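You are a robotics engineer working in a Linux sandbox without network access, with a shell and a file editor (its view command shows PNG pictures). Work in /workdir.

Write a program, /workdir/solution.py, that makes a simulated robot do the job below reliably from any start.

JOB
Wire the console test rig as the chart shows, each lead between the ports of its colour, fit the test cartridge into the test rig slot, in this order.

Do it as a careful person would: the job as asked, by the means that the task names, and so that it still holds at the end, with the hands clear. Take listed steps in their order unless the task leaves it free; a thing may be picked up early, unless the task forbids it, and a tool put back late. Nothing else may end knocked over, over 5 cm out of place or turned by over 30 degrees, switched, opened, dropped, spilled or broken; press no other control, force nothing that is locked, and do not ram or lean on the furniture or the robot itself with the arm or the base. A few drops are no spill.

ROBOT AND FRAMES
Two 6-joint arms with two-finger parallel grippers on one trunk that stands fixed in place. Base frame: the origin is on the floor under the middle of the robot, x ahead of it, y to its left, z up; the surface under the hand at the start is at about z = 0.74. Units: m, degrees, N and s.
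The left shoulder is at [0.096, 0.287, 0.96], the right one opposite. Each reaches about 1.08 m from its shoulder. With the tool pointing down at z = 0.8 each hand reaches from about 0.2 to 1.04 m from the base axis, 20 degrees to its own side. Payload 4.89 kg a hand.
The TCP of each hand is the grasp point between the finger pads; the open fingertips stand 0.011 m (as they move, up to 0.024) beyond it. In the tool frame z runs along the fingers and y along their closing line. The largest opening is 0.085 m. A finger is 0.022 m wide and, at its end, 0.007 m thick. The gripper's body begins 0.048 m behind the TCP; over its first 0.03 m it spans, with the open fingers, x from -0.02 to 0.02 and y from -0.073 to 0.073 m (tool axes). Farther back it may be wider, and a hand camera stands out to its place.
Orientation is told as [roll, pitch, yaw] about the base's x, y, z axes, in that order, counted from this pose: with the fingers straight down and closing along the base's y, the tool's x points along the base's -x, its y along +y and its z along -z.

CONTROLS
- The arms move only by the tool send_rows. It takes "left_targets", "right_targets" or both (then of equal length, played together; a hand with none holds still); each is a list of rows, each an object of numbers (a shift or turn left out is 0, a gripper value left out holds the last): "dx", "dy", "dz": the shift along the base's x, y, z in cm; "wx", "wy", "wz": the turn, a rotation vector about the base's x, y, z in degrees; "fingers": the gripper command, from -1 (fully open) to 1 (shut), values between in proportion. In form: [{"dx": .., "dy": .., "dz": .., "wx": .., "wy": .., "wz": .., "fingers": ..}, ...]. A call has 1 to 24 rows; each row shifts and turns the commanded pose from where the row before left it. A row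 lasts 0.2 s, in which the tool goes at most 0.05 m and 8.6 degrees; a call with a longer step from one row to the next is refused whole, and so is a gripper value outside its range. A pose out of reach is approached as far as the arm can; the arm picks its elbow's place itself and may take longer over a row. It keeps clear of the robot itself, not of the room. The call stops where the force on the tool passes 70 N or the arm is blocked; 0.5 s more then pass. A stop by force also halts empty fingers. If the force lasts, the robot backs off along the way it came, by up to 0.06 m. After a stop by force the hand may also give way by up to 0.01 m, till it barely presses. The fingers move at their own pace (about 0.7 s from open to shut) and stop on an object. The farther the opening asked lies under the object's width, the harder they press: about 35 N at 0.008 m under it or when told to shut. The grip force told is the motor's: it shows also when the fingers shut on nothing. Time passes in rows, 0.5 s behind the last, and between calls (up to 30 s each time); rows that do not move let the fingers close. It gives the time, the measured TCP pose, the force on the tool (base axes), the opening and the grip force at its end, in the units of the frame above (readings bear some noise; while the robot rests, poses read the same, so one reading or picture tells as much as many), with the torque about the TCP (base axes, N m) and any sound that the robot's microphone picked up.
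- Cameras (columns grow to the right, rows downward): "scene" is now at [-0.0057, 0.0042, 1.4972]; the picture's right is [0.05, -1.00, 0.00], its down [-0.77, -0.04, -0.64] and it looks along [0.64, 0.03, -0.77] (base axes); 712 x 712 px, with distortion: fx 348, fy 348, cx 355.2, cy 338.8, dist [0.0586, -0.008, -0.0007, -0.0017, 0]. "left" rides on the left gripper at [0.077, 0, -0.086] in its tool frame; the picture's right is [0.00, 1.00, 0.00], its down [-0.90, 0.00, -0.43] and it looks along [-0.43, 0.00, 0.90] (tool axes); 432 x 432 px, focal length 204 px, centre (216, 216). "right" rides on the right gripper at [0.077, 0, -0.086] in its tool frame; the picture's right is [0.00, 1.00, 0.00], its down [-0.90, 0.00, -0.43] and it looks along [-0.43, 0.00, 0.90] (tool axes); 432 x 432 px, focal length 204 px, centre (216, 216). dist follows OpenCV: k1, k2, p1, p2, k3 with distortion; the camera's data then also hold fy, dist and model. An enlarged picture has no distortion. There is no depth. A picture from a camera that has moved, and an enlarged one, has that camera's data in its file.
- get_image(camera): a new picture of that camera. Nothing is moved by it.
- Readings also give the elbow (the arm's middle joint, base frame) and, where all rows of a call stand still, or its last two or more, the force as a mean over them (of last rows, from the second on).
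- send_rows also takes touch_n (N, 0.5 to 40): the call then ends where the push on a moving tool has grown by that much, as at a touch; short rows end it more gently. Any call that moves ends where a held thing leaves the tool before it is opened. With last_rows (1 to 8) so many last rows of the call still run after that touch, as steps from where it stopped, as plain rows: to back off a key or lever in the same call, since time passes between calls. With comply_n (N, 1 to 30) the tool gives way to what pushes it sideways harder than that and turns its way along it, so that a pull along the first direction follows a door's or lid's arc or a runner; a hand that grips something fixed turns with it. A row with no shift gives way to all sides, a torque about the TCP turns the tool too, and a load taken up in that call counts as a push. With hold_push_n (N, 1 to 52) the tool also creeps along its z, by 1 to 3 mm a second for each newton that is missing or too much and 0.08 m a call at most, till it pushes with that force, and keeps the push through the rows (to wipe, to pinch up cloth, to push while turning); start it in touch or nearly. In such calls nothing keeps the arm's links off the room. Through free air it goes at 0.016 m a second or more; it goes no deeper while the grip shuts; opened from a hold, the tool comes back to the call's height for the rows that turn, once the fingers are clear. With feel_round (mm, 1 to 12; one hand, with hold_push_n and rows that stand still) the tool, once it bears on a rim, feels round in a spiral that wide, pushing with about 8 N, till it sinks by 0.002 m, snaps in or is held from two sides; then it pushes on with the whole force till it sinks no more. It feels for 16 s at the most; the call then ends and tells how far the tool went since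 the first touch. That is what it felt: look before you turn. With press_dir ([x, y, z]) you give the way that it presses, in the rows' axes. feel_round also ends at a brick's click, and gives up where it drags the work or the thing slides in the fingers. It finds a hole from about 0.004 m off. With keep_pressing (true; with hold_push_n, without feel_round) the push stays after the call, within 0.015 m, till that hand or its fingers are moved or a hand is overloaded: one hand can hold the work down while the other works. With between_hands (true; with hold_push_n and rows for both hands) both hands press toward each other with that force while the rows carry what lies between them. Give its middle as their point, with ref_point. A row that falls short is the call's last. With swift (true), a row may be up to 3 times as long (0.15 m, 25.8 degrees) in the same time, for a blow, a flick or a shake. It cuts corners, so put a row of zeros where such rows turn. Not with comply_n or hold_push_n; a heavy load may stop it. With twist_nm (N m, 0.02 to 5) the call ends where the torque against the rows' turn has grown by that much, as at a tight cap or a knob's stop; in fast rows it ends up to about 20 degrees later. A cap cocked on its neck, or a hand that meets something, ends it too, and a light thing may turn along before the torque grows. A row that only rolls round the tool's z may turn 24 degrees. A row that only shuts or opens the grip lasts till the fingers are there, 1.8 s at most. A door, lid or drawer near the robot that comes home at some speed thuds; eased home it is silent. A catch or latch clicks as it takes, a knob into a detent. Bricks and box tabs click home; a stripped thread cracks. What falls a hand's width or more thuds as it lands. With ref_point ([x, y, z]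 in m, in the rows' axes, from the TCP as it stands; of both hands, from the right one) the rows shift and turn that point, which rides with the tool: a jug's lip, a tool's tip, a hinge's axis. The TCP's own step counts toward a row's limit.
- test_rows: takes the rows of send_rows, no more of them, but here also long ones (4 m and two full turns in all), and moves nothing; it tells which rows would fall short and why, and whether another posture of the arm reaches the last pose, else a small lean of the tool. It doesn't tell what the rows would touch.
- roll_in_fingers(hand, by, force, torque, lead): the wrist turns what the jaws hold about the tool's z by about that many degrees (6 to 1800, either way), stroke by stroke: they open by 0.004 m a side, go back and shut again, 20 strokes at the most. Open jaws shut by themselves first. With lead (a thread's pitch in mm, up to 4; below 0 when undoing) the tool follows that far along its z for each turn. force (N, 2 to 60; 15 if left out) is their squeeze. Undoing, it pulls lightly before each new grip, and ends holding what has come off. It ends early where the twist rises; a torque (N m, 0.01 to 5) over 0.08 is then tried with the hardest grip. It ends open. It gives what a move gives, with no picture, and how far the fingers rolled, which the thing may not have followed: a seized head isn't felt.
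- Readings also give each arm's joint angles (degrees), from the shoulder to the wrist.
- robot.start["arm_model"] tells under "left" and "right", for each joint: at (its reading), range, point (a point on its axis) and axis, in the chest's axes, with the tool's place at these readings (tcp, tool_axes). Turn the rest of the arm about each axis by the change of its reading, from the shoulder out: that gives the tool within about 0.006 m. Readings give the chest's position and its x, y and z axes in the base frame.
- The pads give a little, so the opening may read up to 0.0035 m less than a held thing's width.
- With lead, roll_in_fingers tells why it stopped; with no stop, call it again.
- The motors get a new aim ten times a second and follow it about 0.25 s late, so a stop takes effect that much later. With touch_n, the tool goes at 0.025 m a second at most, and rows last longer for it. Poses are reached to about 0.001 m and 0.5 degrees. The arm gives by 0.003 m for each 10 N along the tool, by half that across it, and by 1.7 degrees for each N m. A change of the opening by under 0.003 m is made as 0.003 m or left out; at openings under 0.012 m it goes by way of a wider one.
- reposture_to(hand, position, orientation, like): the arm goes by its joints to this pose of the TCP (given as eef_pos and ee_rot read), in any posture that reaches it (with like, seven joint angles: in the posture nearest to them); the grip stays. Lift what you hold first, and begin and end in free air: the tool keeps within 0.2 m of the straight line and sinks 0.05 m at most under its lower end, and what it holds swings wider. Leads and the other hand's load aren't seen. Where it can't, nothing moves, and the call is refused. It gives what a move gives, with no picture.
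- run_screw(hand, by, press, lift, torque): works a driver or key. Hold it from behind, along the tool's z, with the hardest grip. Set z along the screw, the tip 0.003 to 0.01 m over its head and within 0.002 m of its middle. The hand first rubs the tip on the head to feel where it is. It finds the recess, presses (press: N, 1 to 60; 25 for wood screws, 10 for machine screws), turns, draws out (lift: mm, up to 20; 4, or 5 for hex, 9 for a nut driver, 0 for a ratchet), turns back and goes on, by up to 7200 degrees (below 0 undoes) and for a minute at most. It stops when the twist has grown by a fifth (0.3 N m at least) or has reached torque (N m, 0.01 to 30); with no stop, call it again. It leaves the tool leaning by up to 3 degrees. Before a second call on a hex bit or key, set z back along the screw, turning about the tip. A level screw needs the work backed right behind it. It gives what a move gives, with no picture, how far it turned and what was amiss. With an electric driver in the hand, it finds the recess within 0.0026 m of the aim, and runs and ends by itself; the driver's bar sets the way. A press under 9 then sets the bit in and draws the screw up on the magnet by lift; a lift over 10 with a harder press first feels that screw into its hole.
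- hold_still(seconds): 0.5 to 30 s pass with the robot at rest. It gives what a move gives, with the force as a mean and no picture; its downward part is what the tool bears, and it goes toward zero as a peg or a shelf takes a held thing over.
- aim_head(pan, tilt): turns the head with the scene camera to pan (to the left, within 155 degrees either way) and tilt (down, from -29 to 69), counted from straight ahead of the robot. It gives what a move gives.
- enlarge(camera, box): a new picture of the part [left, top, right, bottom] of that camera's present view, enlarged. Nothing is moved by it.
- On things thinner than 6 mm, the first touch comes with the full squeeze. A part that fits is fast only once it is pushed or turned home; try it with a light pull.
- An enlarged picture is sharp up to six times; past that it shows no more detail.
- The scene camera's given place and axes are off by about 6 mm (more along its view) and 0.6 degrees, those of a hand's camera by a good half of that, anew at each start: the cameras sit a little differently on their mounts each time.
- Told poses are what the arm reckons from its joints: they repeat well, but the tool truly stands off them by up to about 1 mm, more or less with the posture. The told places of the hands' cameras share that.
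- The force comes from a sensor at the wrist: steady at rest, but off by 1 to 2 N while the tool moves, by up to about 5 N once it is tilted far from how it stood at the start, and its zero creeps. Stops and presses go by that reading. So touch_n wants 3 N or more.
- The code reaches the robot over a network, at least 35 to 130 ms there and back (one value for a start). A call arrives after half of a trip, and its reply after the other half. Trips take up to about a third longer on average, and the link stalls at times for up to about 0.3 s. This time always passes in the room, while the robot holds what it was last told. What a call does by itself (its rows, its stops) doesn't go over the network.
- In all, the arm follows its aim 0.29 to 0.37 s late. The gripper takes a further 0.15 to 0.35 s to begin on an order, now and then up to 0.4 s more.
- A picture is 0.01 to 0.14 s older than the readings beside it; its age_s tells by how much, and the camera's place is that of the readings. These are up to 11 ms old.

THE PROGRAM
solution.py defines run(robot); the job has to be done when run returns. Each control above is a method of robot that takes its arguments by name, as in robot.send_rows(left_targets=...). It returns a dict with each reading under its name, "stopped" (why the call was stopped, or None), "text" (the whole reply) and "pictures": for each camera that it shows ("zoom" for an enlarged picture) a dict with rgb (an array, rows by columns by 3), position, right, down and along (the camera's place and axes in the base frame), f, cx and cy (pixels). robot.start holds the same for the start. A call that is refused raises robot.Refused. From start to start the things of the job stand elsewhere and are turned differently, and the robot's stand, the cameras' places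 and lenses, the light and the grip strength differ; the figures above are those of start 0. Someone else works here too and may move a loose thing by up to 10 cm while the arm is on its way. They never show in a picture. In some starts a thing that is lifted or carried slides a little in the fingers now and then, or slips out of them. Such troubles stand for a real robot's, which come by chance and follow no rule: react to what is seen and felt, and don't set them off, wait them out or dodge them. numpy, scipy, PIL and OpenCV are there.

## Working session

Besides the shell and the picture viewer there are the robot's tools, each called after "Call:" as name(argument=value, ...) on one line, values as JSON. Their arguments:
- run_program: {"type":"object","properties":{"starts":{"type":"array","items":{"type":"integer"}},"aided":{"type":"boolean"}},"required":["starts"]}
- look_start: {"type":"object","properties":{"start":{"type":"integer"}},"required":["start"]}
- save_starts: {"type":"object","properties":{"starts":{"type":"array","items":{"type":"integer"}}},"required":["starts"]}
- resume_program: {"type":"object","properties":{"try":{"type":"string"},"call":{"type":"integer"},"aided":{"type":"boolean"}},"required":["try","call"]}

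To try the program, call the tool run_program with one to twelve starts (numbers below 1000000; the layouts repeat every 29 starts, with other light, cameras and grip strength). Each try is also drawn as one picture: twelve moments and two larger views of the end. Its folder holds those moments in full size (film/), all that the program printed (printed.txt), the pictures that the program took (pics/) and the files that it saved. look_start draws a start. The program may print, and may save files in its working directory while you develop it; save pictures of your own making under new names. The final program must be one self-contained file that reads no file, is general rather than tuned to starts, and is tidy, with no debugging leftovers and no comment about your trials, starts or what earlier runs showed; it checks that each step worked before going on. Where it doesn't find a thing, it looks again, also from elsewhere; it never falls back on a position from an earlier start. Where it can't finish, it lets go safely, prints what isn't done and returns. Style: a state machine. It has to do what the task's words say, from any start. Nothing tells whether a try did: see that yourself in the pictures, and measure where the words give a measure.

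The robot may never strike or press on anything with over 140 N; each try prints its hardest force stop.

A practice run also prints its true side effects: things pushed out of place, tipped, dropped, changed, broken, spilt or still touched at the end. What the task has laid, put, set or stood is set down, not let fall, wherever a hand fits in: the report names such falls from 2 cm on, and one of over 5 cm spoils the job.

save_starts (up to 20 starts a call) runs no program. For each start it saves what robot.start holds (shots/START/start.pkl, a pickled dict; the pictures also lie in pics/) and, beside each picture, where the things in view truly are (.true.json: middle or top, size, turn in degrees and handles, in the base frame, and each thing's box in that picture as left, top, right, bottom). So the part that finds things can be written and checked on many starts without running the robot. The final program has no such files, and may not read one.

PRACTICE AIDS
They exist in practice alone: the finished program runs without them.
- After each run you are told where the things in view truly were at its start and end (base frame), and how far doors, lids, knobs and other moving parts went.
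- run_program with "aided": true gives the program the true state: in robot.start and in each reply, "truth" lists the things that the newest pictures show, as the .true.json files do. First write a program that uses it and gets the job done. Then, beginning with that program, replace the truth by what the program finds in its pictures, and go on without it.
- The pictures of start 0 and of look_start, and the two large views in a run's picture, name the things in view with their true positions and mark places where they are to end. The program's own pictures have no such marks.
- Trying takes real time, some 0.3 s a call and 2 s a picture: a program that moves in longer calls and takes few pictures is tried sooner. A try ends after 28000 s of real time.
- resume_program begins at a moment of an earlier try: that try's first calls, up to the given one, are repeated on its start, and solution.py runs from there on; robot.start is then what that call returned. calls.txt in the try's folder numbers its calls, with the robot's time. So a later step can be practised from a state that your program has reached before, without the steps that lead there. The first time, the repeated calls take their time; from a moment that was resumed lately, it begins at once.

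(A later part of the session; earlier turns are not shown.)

View /workdir/tmp/a.png

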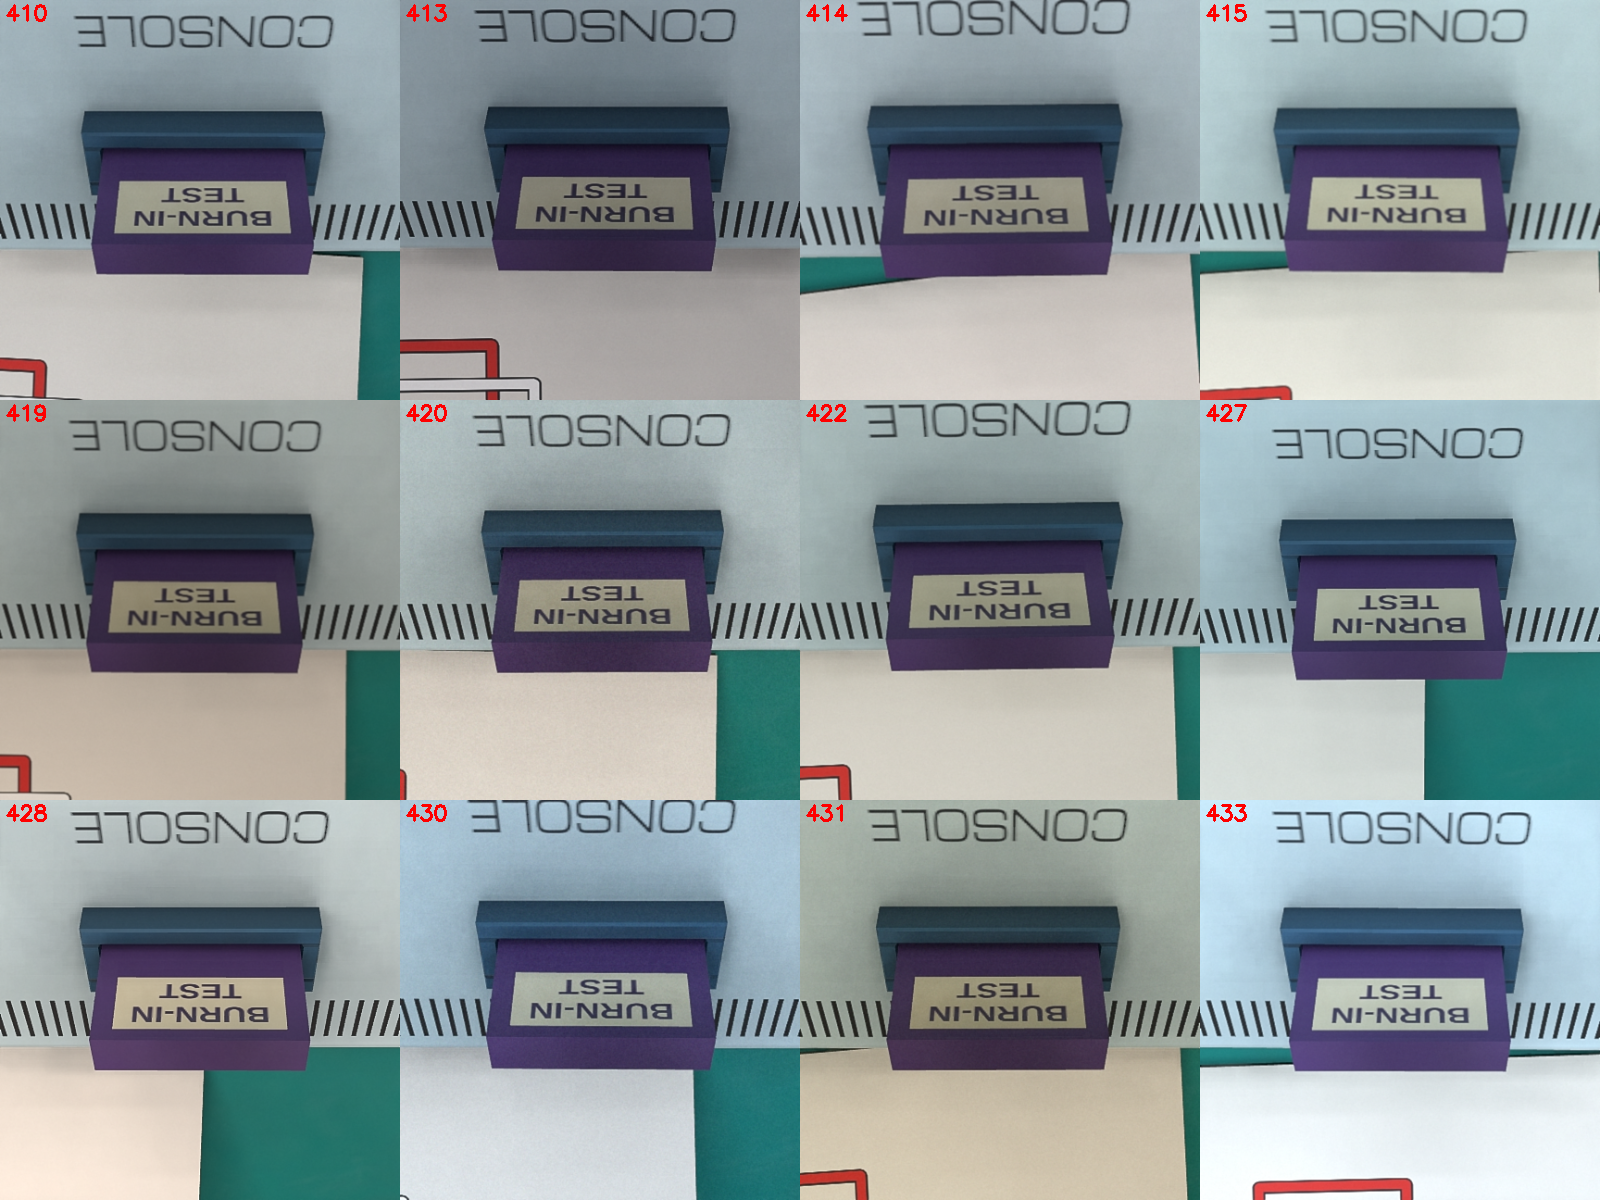

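Call:
run_program(starts=[435,436,437,438,440,441,445,446,447,450,452,453])

```text
start 435: the program ran to its end; ended at 648 s after 363 calls; force stops 0; side effects: none; picture: runs/028_start435/film.png
truly, at the start (base frame, m): patch lead middle [0.655, 0.533, 0.743]; power plug middle [0.749, 0.554, 0.746], turned -90.0 degrees; power plug middle [0.749, 0.512, 0.746], turned -90.0 degrees; patch lead middle [0.656, 0.601, 0.743]; phono plug middle [0.748, 0.622, 0.746], turned -90.0 degrees; phono plug middle [0.748, 0.58, 0.746], turned -90.0 degrees; patch lead middle [0.795, 0.581, 0.746]; phono plug middle [0.848, 0.574, 0.746], turned -125.0 degrees; phono plug middle [0.824, 0.54, 0.746], turned -125.0 degrees; patch lead middle [0.583, -0.475, 0.743]; phono plug middle [0.659, -0.417, 0.746], turned -65.0 degrees; phono plug middle [0.677, -0.455, 0.746], turned -65.0 degrees; patch lead middle [0.756, -0.551, 0.743]; monitor plug middle [0.841, -0.502, 0.746], turned -72.0 degrees; monitor plug middle [0.854, -0.542, 0.746], turned -72.0 degrees; test cartridge middle [0.818, 0.418, 0.785], turned -1.0 degrees
truly, at the end (base frame, m): patch lead middle [0.685, 0.279, 0.762]; power plug middle [0.774, 0.323, 0.784], turned -91.0 degrees; power plug middle [0.773, 0.231, 0.784], turned -91.0 degrees; patch lead middle [0.71, 0.019, 0.788]; phono plug middle [0.769, -0.091, 0.784], turned -90.0 degrees; phono plug middle [0.771, 0.081, 0.784], turned -90.0 degrees; patch lead middle [0.735, 0.092, 0.787]; phono plug middle [0.769, -0.001, 0.783], turned -93.0 degrees; phono plug middle [0.771, 0.17, 0.783], turned -49.0 degrees; patch lead middle [0.736, 0.046, 0.769]; phono plug middle [0.769, -0.047, 0.784], turned -91.0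 degrees; phono plug middle [0.771, 0.126, 0.783], turned -91.0 degrees; patch lead middle [0.68, -0.196, 0.778]; monitor plug middle [0.769, -0.259, 0.784], turned -91.0 degrees; monitor plug middle [0.771, -0.146, 0.784], turned 90.0 degrees; test cartridge middle [0.841, 0.155, 0.847], turned -91.0 degrees
Done: the rig is wired and the cartridge is fitted.

start 436: the program ran to its end; ended at 482 s after 280 calls; force stops 0; side effects: none; picture: runs/028_start436/film.png
truly, at the start (base frame, m): patch lead middle [0.447, 0.495, 0.743]; power plug middle [0.543, 0.497, 0.746], turned -101.0 degrees; power plug middle [0.535, 0.456, 0.746], turned -101.0 degrees; patch lead middle [0.506, 0.551, 0.743]; phono plug middle [0.598, 0.572, 0.746], turned -90.0 degrees; phono plug middle [0.598, 0.53, 0.746], turned -90.0 degrees; patch lead middle [0.758, 0.478, 0.743]; phono plug middle [0.821, 0.55, 0.746], turned -54.0 degrees; phono plug middle [0.846, 0.516, 0.746], turned -53.0 degrees; patch lead middle [0.557, -0.486, 0.743]; phono plug middle [0.651, -0.505, 0.746], turned -114.0 degrees; phono plug middle [0.634, -0.544, 0.746], turned -114.0 degrees; patch lead middle [0.436, -0.583, 0.743]; monitor plug middle [0.531, -0.557, 0.746], turned -86.0 degrees; monitor plug middle [0.533, -0.599, 0.746], turned -86.0 degrees; test cartridge middle [0.627, 0.387, 0.785], turned -2.0 degrees
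truly, at the end (base frame, m): patch lead middle [0.491, 0.25, 0.763]; power plug middle [0.581, 0.293, 0.784], turned -92.0 degrees; power plug middle [0.578, 0.201, 0.784], turned -92.0 degrees; patch lead middle [0.492, -0.034, 0.763]; phono plug middle [0.573, 0.051, 0.783], turned -90.0 degrees; phono plug middle [0.569, -0.121, 0.784], turned -93.0 degrees; patch lead middle [0.493, 0.052, 0.773]; phono plug middle [0.576, 0.141, 0.784], turned -90.0 degrees; phono plug middle [0.571, -0.032, 0.784], turned -91.0 degrees; patch lead middle [0.501, 0.017, 0.78]; phono plug middle [0.57, -0.077, 0.784], turned -92.0 degrees; phono plug middle [0.575, 0.096, 0.783], turned -94.0 degrees; patch lead middle [0.477, -0.225, 0.781]; monitor plug middle [0.567, -0.289, 0.784], turned -92.0 degrees; monitor plug middle [0.57, -0.176, 0.784], turned 89.0 degrees; test cartridge middle [0.645, 0.124, 0.847], turned -91.0 degrees
Done: the rig is wired and the cartridge is fitted.

start 437: the program ran to its end; ended at 490 s after 293 calls; force stops 0; side effects: none; picture: runs/028_start437/film.png
truly, at the start (base frame, m): patch lead middle [0.597, 0.512, 0.743]; power plug middle [0.688, 0.541, 0.746], turned -85.0 degrees; power plug middle [0.692, 0.499, 0.746], turned -85.0 degrees; patch lead middle [0.606, 0.604, 0.743]; phono plug middle [0.698, 0.628, 0.746], turned -88.0 degrees; phono plug middle [0.7, 0.586, 0.746], turned -88.0 degrees; patch lead middle [0.896, 0.516, 0.743]; phono plug middle [0.991, 0.516, 0.746], turned -103.0 degrees; phono plug middle [0.982, 0.475, 0.746], turned -103.0 degrees; patch lead middle [0.551, -0.465, 0.743]; phono plug middle [0.644, -0.442, 0.746], turned -88.0 degrees; phono plug middle [0.645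, -0.483, 0.746], turned -88.0 degrees; patch lead middle [0.713, -0.468, 0.743]; monitor plug middle [0.807, -0.444, 0.746], turned -118.0 degrees; monitor plug middle [0.787, -0.481, 0.746], turned -118.0 degrees; test cartridge middle [0.733, 0.428, 0.785], turned 0.0 degrees
truly, at the end (base frame, m): patch lead middle [0.599, 0.293, 0.774]; power plug middle [0.689, 0.241, 0.783], turned -91.0 degrees; power plug middle [0.689, 0.333, 0.784], turned 92.0 degrees; patch lead middle [0.61, 0.005, 0.764]; phono plug middle [0.688, 0.091, 0.784], turned -89.0 degrees; phono plug middle [0.688, -0.082, 0.784], turned -91.0 degrees; patch lead middle [0.607, 0.09, 0.772]; phono plug middle [0.689, 0.181, 0.784], turned -90.0 degrees; phono plug middle [0.688, 0.008, 0.784], turned -91.0 degrees; patch lead middle [0.611, 0.058, 0.774]; phono plug middle [0.688, -0.037, 0.784], turned -92.0 degrees; phono plug middle [0.689, 0.136, 0.784], turned 90.0 degrees; patch lead middle [0.606, -0.212, 0.764]; monitor plug middle [0.69, -0.136, 0.784], turned -90.0 degrees; monitor plug middle [0.69, -0.249, 0.784], turned -91.0 degrees; test cartridge middle [0.757, 0.166, 0.847], turned -90.0 degrees
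Done: the rig is wired and the cartridge is fitted.

start 438: the program ran to its end; ended at 487 s after 282 calls; force stops 0; side effects: none; picture: runs/028_start438/film.png
truly, at the start (base frame, m): patch lead middle [0.438, 0.438, 0.743]; power plug middle [0.534, 0.436, 0.746], turned -104.0 degrees; power plug middle [0.524, 0.395, 0.746], turned -104.0 degrees; patch lead middle [0.497, 0.507, 0.743]; phono plug middle [0.59, 0.526, 0.746], turned -92.0 degrees; phono plug middle [0.589, 0.484, 0.746], turned -92.0 degrees; patch lead middle [0.742, 0.358, 0.746]; phono plug middle [0.793, 0.338, 0.746], turned -79.0 degrees; phono plug middle [0.8, 0.297, 0.746], turned -79.0 degrees; patch lead middle [0.485, -0.556, 0.743]; phono plug middle [0.575, -0.524, 0.746], turned -83.0 degrees; phono plug middle [0.58, -0.566, 0.746], turned -83.0 degrees; patch lead middle [0.628, -0.609, 0.743]; monitor plug middle [0.704, -0.548, 0.746], turned -64.0 degrees; monitor plug middle [0.723, -0.586, 0.746], turned -64.0 degrees; test cartridge middle [0.641, 0.339, 0.785], turned 1.0 degrees
truly, at the end (base frame, m): patch lead middle [0.513, 0.195, 0.762]; power plug middle [0.6, 0.243, 0.784], turned -89.0 degrees; power plug middle [0.602, 0.152, 0.783], turned -89.0 degrees; patch lead middle [0.529, -0.087, 0.763]; phono plug middle [0.606, 0.001, 0.784], turned -88.0 degrees; phono plug middle [0.609, -0.171, 0.784], turned -90.0 degrees; patch lead middle [0.528, 0.013, 0.774]; phono plug middle [0.603, 0.091, 0.784], turned -87.0 degrees; phono plug middle [0.607, -0.081, 0.784], turned -89.0 degrees; patch lead middle [0.527, -0.038, 0.773]; phono plug middle [0.608, -0.126, 0.784], turned -90.0 degrees; phono plug middle [0.604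, 0.046, 0.783], turned 92.0 degrees; patch lead middle [0.524, -0.278, 0.78]; monitor plug middle [0.616, -0.338, 0.784], turned -89.0 degrees; monitor plug middle [0.613, -0.225, 0.784], turned 92.0 degrees; test cartridge middle [0.673, 0.078, 0.847], turned -89.0 degrees
Done: the rig is wired and the cartridge is fitted.

start 440: the program ran to its end; ended at 477 s after 280 calls; force stops 0; side effects: none; picture: runs/028_start440/film.png
truly, at the start (base frame, m): patch lead middle [0.498, 0.421, 0.743]; power plug middle [0.566, 0.489, 0.746], turned -58.0 degrees; power plug middle [0.588, 0.453, 0.746], turned -58.0 degrees; patch lead middle [0.456, 0.551, 0.743]; phono plug middle [0.548, 0.572, 0.746], turned -90.0 degrees; phono plug middle [0.548, 0.53, 0.746], turned -90.0 degrees; patch lead middle [0.671, 0.418, 0.743]; phono plug middle [0.753, 0.437, 0.746], turned -71.0 degrees; phono plug middle [0.767, 0.398, 0.746], turned -71.0 degrees; patch lead middle [0.402, -0.518, 0.743]; phono plug middle [0.491, -0.484, 0.746], turned -82.0 degrees; phono plug middle [0.498, -0.529, 0.747], turned -83.0 degrees; patch lead middle [0.54, -0.535, 0.743]; monitor plug middle [0.636, -0.519, 0.746], turned -92.0 degrees; monitor plug middle [0.634, -0.561, 0.746], turned -92.0 degrees; test cartridge middle [0.587, 0.363, 0.785], turned 0.0 degrees
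truly, at the end (base frame, m): patch lead middle [0.455, 0.222, 0.762]; power plug middle [0.543, 0.268, 0.784], turned -90.0 degrees; power plug middle [0.543, 0.176, 0.784], turned -90.0 degrees; patch lead middle [0.477, -0.059, 0.774]; phono plug middle [0.542, -0.147, 0.784], turned -91.0 degrees; phono plug middle [0.542, 0.026, 0.784], turned -89.0 degrees; patch lead middle [0.464, 0.037, 0.77]; phono plug middle [0.543, 0.116, 0.784], turned -89.0 degrees; phono plug middle [0.542, -0.057, 0.784], turned -91.0 degrees; patch lead middle [0.463, -0.011, 0.77]; phono plug middle [0.542, -0.102, 0.784], turned -91.0 degrees; phono plug middle [0.543, 0.071, 0.784], turned 90.0 degrees; patch lead middle [0.455, -0.257, 0.763]; monitor plug middle [0.544, -0.201, 0.784], turned -90.0 degrees; monitor plug middle [0.544, -0.314, 0.784], turned -90.0 degrees; test cartridge middle [0.611, 0.101, 0.847], turned -90.0 degrees
Done: the rig is wired and the cartridge is fitted.

start 441: the program ran to its end; ended at 506 s after 282 calls; force stops 0; side effects: none; picture: runs/028_start441/film.png
truly, at the start (base frame, m): patch lead middle [0.49, 0.317, 0.743]; power plug middle [0.56, 0.382, 0.746], turned -60.0 degrees; power plug middle [0.581, 0.346, 0.746], turned -60.0 degrees; patch lead middle [0.415, 0.434, 0.743]; phono plug middle [0.504, 0.466, 0.746], turned -83.0 degrees; phono plug middle [0.509, 0.425, 0.746], turned -83.0 degrees; patch lead middle [0.78, 0.326, 0.743]; phono plug middle [0.874, 0.34, 0.746], turned -94.0 degrees; phono plug middle [0.871, 0.299, 0.746], turned -94.0 degrees; patch lead middle [0.557, -0.647, 0.743]; phono plug middle [0.633, -0.642, 0.746], turned -71.0 degrees; phono plug middle [0.647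, -0.681, 0.746], turned -71.0 degrees; patch lead middle [0.413, -0.657, 0.742]; monitor plug middle [0.51, -0.652, 0.746], turned -99.0 degrees; monitor plug middle [0.504, -0.694, 0.746], turned -99.0 degrees; test cartridge middle [0.647, 0.269, 0.785], turned -3.0 degrees
truly, at the end (base frame, m): patch lead middle [0.509, 0.134, 0.762]; power plug middle [0.6, 0.176, 0.784], turned -93.0 degrees; power plug middle [0.595, 0.084, 0.783], turned -92.0 degrees; patch lead middle [0.505, -0.148, 0.762]; phono plug middle [0.587, -0.066, 0.784], turned -92.0 degrees; phono plug middle [0.579, -0.237, 0.784], turned -94.0 degrees; patch lead middle [0.508, -0.058, 0.765]; phono plug middle [0.592, 0.024, 0.784], turned -92.0 degrees; phono plug middle [0.583, -0.148, 0.784], turned -94.0 degrees; patch lead middle [0.533, -0.086, 0.772]; phono plug middle [0.581, -0.193, 0.784], turned -93.0 degrees; phono plug middle [0.589, -0.02, 0.783], turned -93.0 degrees; patch lead middle [0.487, -0.345, 0.763]; monitor plug middle [0.579, -0.292, 0.784], turned -93.0 degrees; monitor plug middle [0.573, -0.405, 0.784], turned -93.0 degrees; test cartridge middle [0.66, 0.006, 0.847], turned -93.0 degrees
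Done: the rig is wired and the cartridge is fitted.

start 445: the program ran to its end; ended at 491 s after 280 calls; force stops 0; side effects: none; picture: runs/028_start445/film.png
truly, at the start (base frame, m): patch lead middle [0.603, 0.562, 0.743]; power plug middle [0.694, 0.596, 0.746], turned -87.0 degrees; power plug middle [0.696, 0.554, 0.746], turned -87.0 degrees; patch lead middle [0.451, 0.624, 0.743]; phono plug middle [0.546, 0.619, 0.746], turned -105.0 degrees; phono plug middle [0.534, 0.579, 0.746], turned -105.0 degrees; patch lead middle [0.76, 0.45, 0.751]; phono plug middle [0.84, 0.498, 0.746], turned -72.0 degrees; phono plug middle [0.853, 0.458, 0.746], turned -72.0 degrees; patch lead middle [0.489, -0.434, 0.743]; phono plug middle [0.583, -0.418, 0.746], turned -93.0 degrees; phono plug middle [0.581, -0.46, 0.746], turned -93.0 degrees; patch lead middle [0.578, -0.505, 0.743]; monitor plug middle [0.675, -0.493, 0.746], turned -95.0 degrees; monitor plug middle [0.672, -0.535, 0.746], turned -95.0 degrees; test cartridge middle [0.659, 0.431, 0.785], turned -4.0 degrees
truly, at the end (base frame, m): patch lead middle [0.517, 0.296, 0.762]; power plug middle [0.609, 0.339, 0.784], turned -95.0 degrees; power plug middle [0.602, 0.248, 0.783], turned -95.0 degrees; patch lead middle [0.506, 0.018, 0.762]; phono plug middle [0.59, 0.098, 0.784], turned -94.0 degrees; phono plug middle [0.577, -0.074, 0.784], turned -96.0 degrees; patch lead middle [0.511, 0.107, 0.767]; phono plug middle [0.597, 0.188, 0.784], turned -94.0 degrees; phono plug middle [0.584, 0.016, 0.784], turned -95.0 degrees; patch lead middle [0.507, 0.063, 0.764]; phono plug middle [0.594, 0.143, 0.784], turned -93.0 degrees; phono plug middle [0.581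, -0.029, 0.784], turned -96.0 degrees; patch lead middle [0.532, -0.165, 0.761]; monitor plug middle [0.567, -0.241, 0.784], turned -95.0 degrees; monitor plug middle [0.576, -0.128, 0.784], turned -95.0 degrees; test cartridge middle [0.665, 0.168, 0.847], turned -94.0 degrees
Done: the rig is wired and the cartridge is fitted.

start 446: the program ran to its end; ended at 572 s after 336 calls; force stops 0; side effects: none; picture: runs/028_start446/film.png
truly, at the start (base frame, m): patch lead middle [0.478, 0.557, 0.745]; power plug middle [0.559, 0.62, 0.746], turned -62.0 degrees; power plug middle [0.574, 0.555, 0.746], turned -75.0 degrees; patch lead middle [0.545, 0.613, 0.743]; phono plug middle [0.638, 0.629, 0.746], turned -94.0 degrees; phono plug middle [0.637, 0.587, 0.746], turned -91.0 degrees; patch lead middle [0.771, 0.462, 0.747]; phono plug middle [0.821, 0.459, 0.746], turned -60.0 degrees; phono plug middle [0.842, 0.423, 0.746], turned -60.0 degrees; patch lead middle [0.454, -0.459, 0.743]; phono plug middle [0.541, -0.419, 0.746], turned -75.0 degrees; phono plug middle [0.548, -0.459, 0.746], turned -80.0 degrees; patch lead middle [0.465, -0.523, 0.743]; monitor plug middle [0.561, -0.511, 0.746], turned -94.0 degrees; monitor plug middle [0.559, -0.552, 0.746], turned -95.0 degrees; test cartridge middle [0.666, 0.445, 0.785], turned -4.0 degrees
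truly, at the end (base frame, m): patch lead middle [0.525, 0.313, 0.763]; power plug middle [0.617, 0.353, 0.784], turned -93.0 degrees; power plug middle [0.611, 0.262, 0.784], turned -94.0 degrees; patch lead middle [0.517, 0.03, 0.764]; phono plug middle [0.601, 0.111, 0.784], turned -93.0 degrees; phono plug middle [0.59, -0.061, 0.784], turned -95.0 degrees; patch lead middle [0.577, 0.132, 0.794]; phono plug middle [0.596, 0.029, 0.784], turned -94.0 degrees; phono plug middle [0.607, 0.201, 0.784], turned -93.0 degrees; patch lead middle [0.528, 0.078, 0.797]; phono plug middle [0.593, -0.016, 0.783], turned -94.0 degrees; phono plug middle [0.604, 0.156, 0.783], turned 88.0 degrees; patch lead middle [0.495, -0.162, 0.783]; monitor plug middle [0.582, -0.228, 0.784], turned -94.0 degrees; monitor plug middle [0.589, -0.115, 0.784], turned -97.0 degrees; test cartridge middle [0.674, 0.182, 0.847], turned -94.0 degrees
Done: the rig is wired and the cartridge is fitted.

start 447: the program ran to its end; ended at 487 s after 280 calls; force stops 0; side effects: none; picture: runs/028_start447/film.png
truly, at the start (base frame, m): patch lead middle [0.396, 0.481, 0.741]; power plug middle [0.47, 0.542, 0.746], turned -63.0 degrees; power plug middle [0.489, 0.505, 0.746], turned -63.0 degrees; patch lead middle [0.49, 0.599, 0.743]; phono plug middle [0.581, 0.626, 0.746], turned -86.0 degrees; phono plug middle [0.584, 0.584, 0.746], turned -86.0 degrees; patch lead middle [0.803, 0.447, 0.743]; phono plug middle [0.884, 0.497, 0.746], turned -71.0 degrees; phono plug middle [0.898, 0.458, 0.746], turned -71.0 degrees; patch lead middle [0.442, -0.425, 0.743]; phono plug middle [0.536, -0.413, 0.746], turned -95.0 degrees; phono plug middle [0.532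, -0.455, 0.746], turned -95.0 degrees; patch lead middle [0.595, -0.471, 0.743]; monitor plug middle [0.691, -0.442, 0.746], turned -96.0 degrees; monitor plug middle [0.687, -0.483, 0.746], turned -96.0 degrees; test cartridge middle [0.651, 0.437, 0.785], turned 1.0 degrees
truly, at the end (base frame, m): patch lead middle [0.521, 0.294, 0.762]; power plug middle [0.609, 0.342, 0.784], turned -89.0 degrees; power plug middle [0.61, 0.25, 0.783], turned -90.0 degrees; patch lead middle [0.534, 0.012, 0.765]; phono plug middle [0.612, 0.099, 0.784], turned -88.0 degrees; phono plug middle [0.615, -0.073, 0.784], turned -90.0 degrees; patch lead middle [0.532, 0.097, 0.771]; phono plug middle [0.611, 0.189, 0.784], turned -88.0 degrees; phono plug middle [0.613, 0.017, 0.784], turned -89.0 degrees; patch lead middle [0.536, 0.065, 0.773]; phono plug middle [0.614, -0.028, 0.784], turned -90.0 degrees; phono plug middle [0.612, 0.144, 0.783], turned 92.0 degrees; patch lead middle [0.529, -0.175, 0.773]; monitor plug middle [0.619, -0.24, 0.784], turned -90.0 degrees; monitor plug middle [0.618, -0.127, 0.784], turned 91.0 degrees; test cartridge middle [0.68, 0.176, 0.847], turned -89.0 degrees
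Done: the rig is wired and the cartridge is fitted.

start 450: the program ran to its end; ended at 514 s after 285 calls; force stops 0; side effects: none; picture: runs/028_start450/film.png
truly, at the start (base frame, m): patch lead middle [0.611, 0.549, 0.743]; power plug middle [0.707, 0.541, 0.746], turned -108.0 degrees; power plug middle [0.694, 0.501, 0.746], turned -108.0 degrees; patch lead middle [0.614, 0.61, 0.743]; phono plug middle [0.708, 0.625, 0.746], turned -93.0 degrees; phono plug middle [0.706, 0.583, 0.746], turned -93.0 degrees; patch lead middle [0.841, 0.49, 0.743]; phono plug middle [0.929, 0.485, 0.746], turned -93.0 degrees; phono plug middle [0.927, 0.444, 0.746], turned -93.0 degrees; patch lead middle [0.715, -0.48, 0.743]; phono plug middle [0.807, -0.456, 0.746], turned -88.0 degrees; phono plug middle [0.808, -0.498, 0.746], turned -88.0 degrees; patch lead middle [0.509, -0.54, 0.742]; monitor plug middle [0.602, -0.507, 0.746], turned -83.0 degrees; monitor plug middle [0.607, -0.549, 0.746], turned -83.0 degrees; test cartridge middle [0.76, 0.431, 0.785], turned 1.0 degrees
truly, at the end (base frame, m): patch lead middle [0.631, 0.289, 0.762]; power plug middle [0.719, 0.336, 0.784], turned -90.0 degrees; power plug middle [0.72, 0.244, 0.783], turned -89.0 degrees; patch lead middle [0.646, 0.006, 0.762]; phono plug middle [0.722, 0.093, 0.784], turned -88.0 degrees; phono plug middle [0.725, -0.079, 0.784], turned -90.0 degrees; patch lead middle [0.644, 0.101, 0.765]; phono plug middle [0.721, 0.183, 0.784], turned -88.0 degrees; phono plug middle [0.724, 0.011, 0.784], turned -90.0 degrees; patch lead middle [0.675, 0.055, 0.773]; phono plug middle [0.724, -0.034, 0.783], turned -90.0 degrees; phono plug middle [0.721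, 0.139, 0.784], turned -91.0 degrees; patch lead middle [0.689, -0.176, 0.763]; monitor plug middle [0.73, -0.246, 0.784], turned -89.0 degrees; monitor plug middle [0.728, -0.133, 0.784], turned -90.0 degrees; test cartridge middle [0.79, 0.17, 0.847], turned -89.0 degrees
Done: the rig is wired and the cartridge is fitted.

start 452: the program ran to its end; ended at 479 s after 281 calls; force stops 0; side effects: none; picture: runs/028_start452/film.png
truly, at the start (base frame, m): patch lead middle [0.435, 0.333, 0.743]; power plug middle [0.511, 0.391, 0.746], turned -66.0 degrees; power plug middle [0.529, 0.353, 0.746], turned -66.0 degrees; patch lead middle [0.44, 0.454, 0.743]; phono plug middle [0.533, 0.475, 0.746], turned -90.0 degrees; phono plug middle [0.533, 0.433, 0.746], turned -90.0 degrees; patch lead middle [0.737, 0.31, 0.743]; phono plug middle [0.81, 0.286, 0.746], turned -94.0 degrees; phono plug middle [0.807, 0.244, 0.746], turned -94.0 degrees; patch lead middle [0.403, -0.632, 0.743]; phono plug middle [0.489, -0.591, 0.746], turned -77.0 degrees; phono plug middle [0.499, -0.632, 0.746], turned -77.0 degrees; patch lead middle [0.587, -0.712, 0.743]; monitor plug middle [0.653, -0.639, 0.746], turned -54.0 degrees; monitor plug middle [0.677, -0.674, 0.746], turned -54.0 degrees; test cartridge middle [0.624, 0.283, 0.785], turned 0.0 degrees
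truly, at the end (base frame, m): patch lead middle [0.493, 0.142, 0.762]; power plug middle [0.581, 0.188, 0.784], turned -90.0 degrees; power plug middle [0.581, 0.096, 0.783], turned -90.0 degrees; patch lead middle [0.503, -0.14, 0.762]; phono plug middle [0.581, -0.054, 0.784], turned -89.0 degrees; phono plug middle [0.581, -0.227, 0.784], turned -92.0 degrees; patch lead middle [0.504, -0.043, 0.765]; phono plug middle [0.581, 0.036, 0.784], turned -89.0 degrees; phono plug middle [0.581, -0.137, 0.784], turned -90.0 degrees; patch lead middle [0.535, -0.098, 0.787]; phono plug middle [0.581, -0.182, 0.783], turned -90.0 degrees; phono plug middle [0.581, -0.009, 0.783], turned -93.0 degrees; patch lead middle [0.493, -0.332, 0.779]; monitor plug middle [0.584, -0.394, 0.784], turned -90.0 degrees; monitor plug middle [0.584, -0.281, 0.784], turned 90.0 degrees; test cartridge middle [0.65, 0.021, 0.847], turned -90.0 degrees
Done: the rig is wired and the cartridge is fitted.

start 453: the program ran to its end; ended at 556 s after 309 calls; force stops 0; side effects: none; picture: runs/028_start453/film.png
truly, at the start (base frame, m): patch lead middle [0.607, 0.415, 0.743]; power plug middle [0.694, 0.456, 0.746], turned -77.0 degrees; power plug middle [0.703, 0.415, 0.746], turned -77.0 degrees; patch lead middle [0.674, 0.509, 0.743]; phono plug middle [0.768, 0.527, 0.746], turned -92.0 degrees; phono plug middle [0.766, 0.485, 0.746], turned -92.0 degrees; patch lead middle [0.877, 0.442, 0.743]; phono plug middle [0.967, 0.472, 0.746], turned -84.0 degrees; phono plug middle [0.971, 0.43, 0.746], turned -84.0 degrees; patch lead middle [0.729, -0.588, 0.743]; phono plug middle [0.802, -0.526, 0.746], turned -62.0 degrees; phono plug middle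 [0.821, -0.563, 0.746], turned -62.0 degrees; patch lead middle [0.779, -0.638, 0.743]; monitor plug middle [0.873, -0.613, 0.746], turned -87.0 degrees; monitor plug middle [0.875, -0.655, 0.746], turned -87.0 degrees; test cartridge middle [0.81, 0.346, 0.785], turned 1.0 degrees
truly, at the end (base frame, m): patch lead middle [0.68, 0.203, 0.762]; power plug middle [0.768, 0.25, 0.784], turned -89.0 degrees; power plug middle [0.769, 0.158, 0.783], turned -89.0 degrees; patch lead middle [0.695, -0.079, 0.762]; phono plug middle [0.771, 0.008, 0.784], turned -89.0 degrees; phono plug middle [0.774, -0.165, 0.784], turned -90.0 degrees; patch lead middle [0.692, 0.01, 0.766]; phono plug middle [0.77, 0.098, 0.784], turned -89.0 degrees; phono plug middle [0.773, -0.074, 0.784], turned -91.0 degrees; patch lead middle [0.733, -0.032, 0.777]; phono plug middle [0.773, -0.12, 0.784], turned -89.0 degrees; phono plug middle [0.771, 0.053, 0.784], turned -91.0 degrees; patch lead middle [0.738, -0.259, 0.762]; monitor plug middle [0.779, -0.332, 0.784], turned -90.0 degrees; monitor plug middle [0.777, -0.219, 0.784], turned -90.0 degrees; test cartridge middle [0.839, 0.084, 0.847], turned -89.0 degrees
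Done: the rig is wired and the cartridge is fitted.
```

```bash
cd /workdir; ls runs/028_start435; head -c 1500 runs/028_start435/calls.txt; echo; for d in runs/027_* runs/028_*; do echo "$d $(grep -o -i 'heard: [a-z, ]*' $d/calls.txt | sort | uniq -c | tr '\n' ' ')"; done; cat runs/028_start435/printed.txt
```

```text
calls.txt
film
film.png
pics
printed.txt
solution.py
1 2.2 s send_rows
2 5.4 s send_rows
3 5.5 s get_image
4 5.6 s enlarge
5 10.4 s send_rows
6 10.5 s enlarge
7 12.9 s send_rows
8 13.0 s enlarge
9 15.6 s send_rows
10 15.7 s enlarge
11 19.6 s send_rows
12 19.7 s enlarge
13 22.6 s send_rows
14 22.7 s enlarge
15 25.1 s send_rows
16 29.4 s send_rows
17 34.6 s send_rows
18 34.7 s enlarge
19 36.1 s send_rows
20 36.2 s enlarge
21 40.0 s send_rows
22 40.1 s enlarge
23 44.1 s send_rows
24 44.3 s enlarge
25 47.2 s send_rows
26 47.3 s enlarge
27 50.3 s send_rows
28 54.9 s send_rows
29 55.0 s get_image
30 55.1 s enlarge
31 55.5 s get_image
32 55.6 s enlarge
33 56.0 s get_image
34 56.1 s enlarge
35 61.2 s send_rows
36 61.3 s enlarge
37 64.7 s send_rows
38 64.8 s enlarge
39 66.0 s send_rows
40 67.0 s send_rows
41 69.2 s send_rows
42 70.6 s send_rows
43 74.6 s send_rows
44 79.4 s send_rows
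45 83.8 s send_rows
46 86.8 s send_rows
47 86.9 s enlarge
48 90.2 s send_rows
49 90.2 s enlarge
50 92.5 s send_rows
51 93.5 s send_rows
52 94.7 s send_rows
53 99.2 s send_rows
54 101.0 s send_rows
55 102.4 s send_rows
56 104.0 s send_rows
57 106.8 s send_rows
58 106.9 s enlarge
59 110.8 s send_rows
60 110.9 s enlarge
61 112.2 s send_rows
62 113.2 s send_rows
63 115.6 s send_rows
64 117.2 s send_rows
65 118.8 s send_rows
66 121.0 s send_rows
67 121.1 s enlarge
68 124.1 s send_rows
69 124.2 s enlarge
70 126.4 s send_rows
71 127.4 s send_rows
72 128.6 s send_rows
73 133.1 s send_rows
74 134.9 s send_rows
75 136.1 s send_rows
76 137.7 s send_rows
77 141.5 s sen
runs/027_start410 
runs/027_start413 
runs/027_start414 
runs/027_start415 
runs/027_start419 
runs/027_start420 
runs/027_start422 
runs/027_start427 
runs/027_start428 
runs/027_start430 
runs/027_start431 
runs/027_start433 
runs/028_start435 
runs/028_start436 
runs/028_start437 
runs/028_start438 
runs/028_start440 
runs/028_start441 
runs/028_start445 
runs/028_start446 
runs/028_start447 
runs/028_start450 
runs/028_start452 
runs/028_start453 
Done: the rig is wired and the cartridge is fitted.
```

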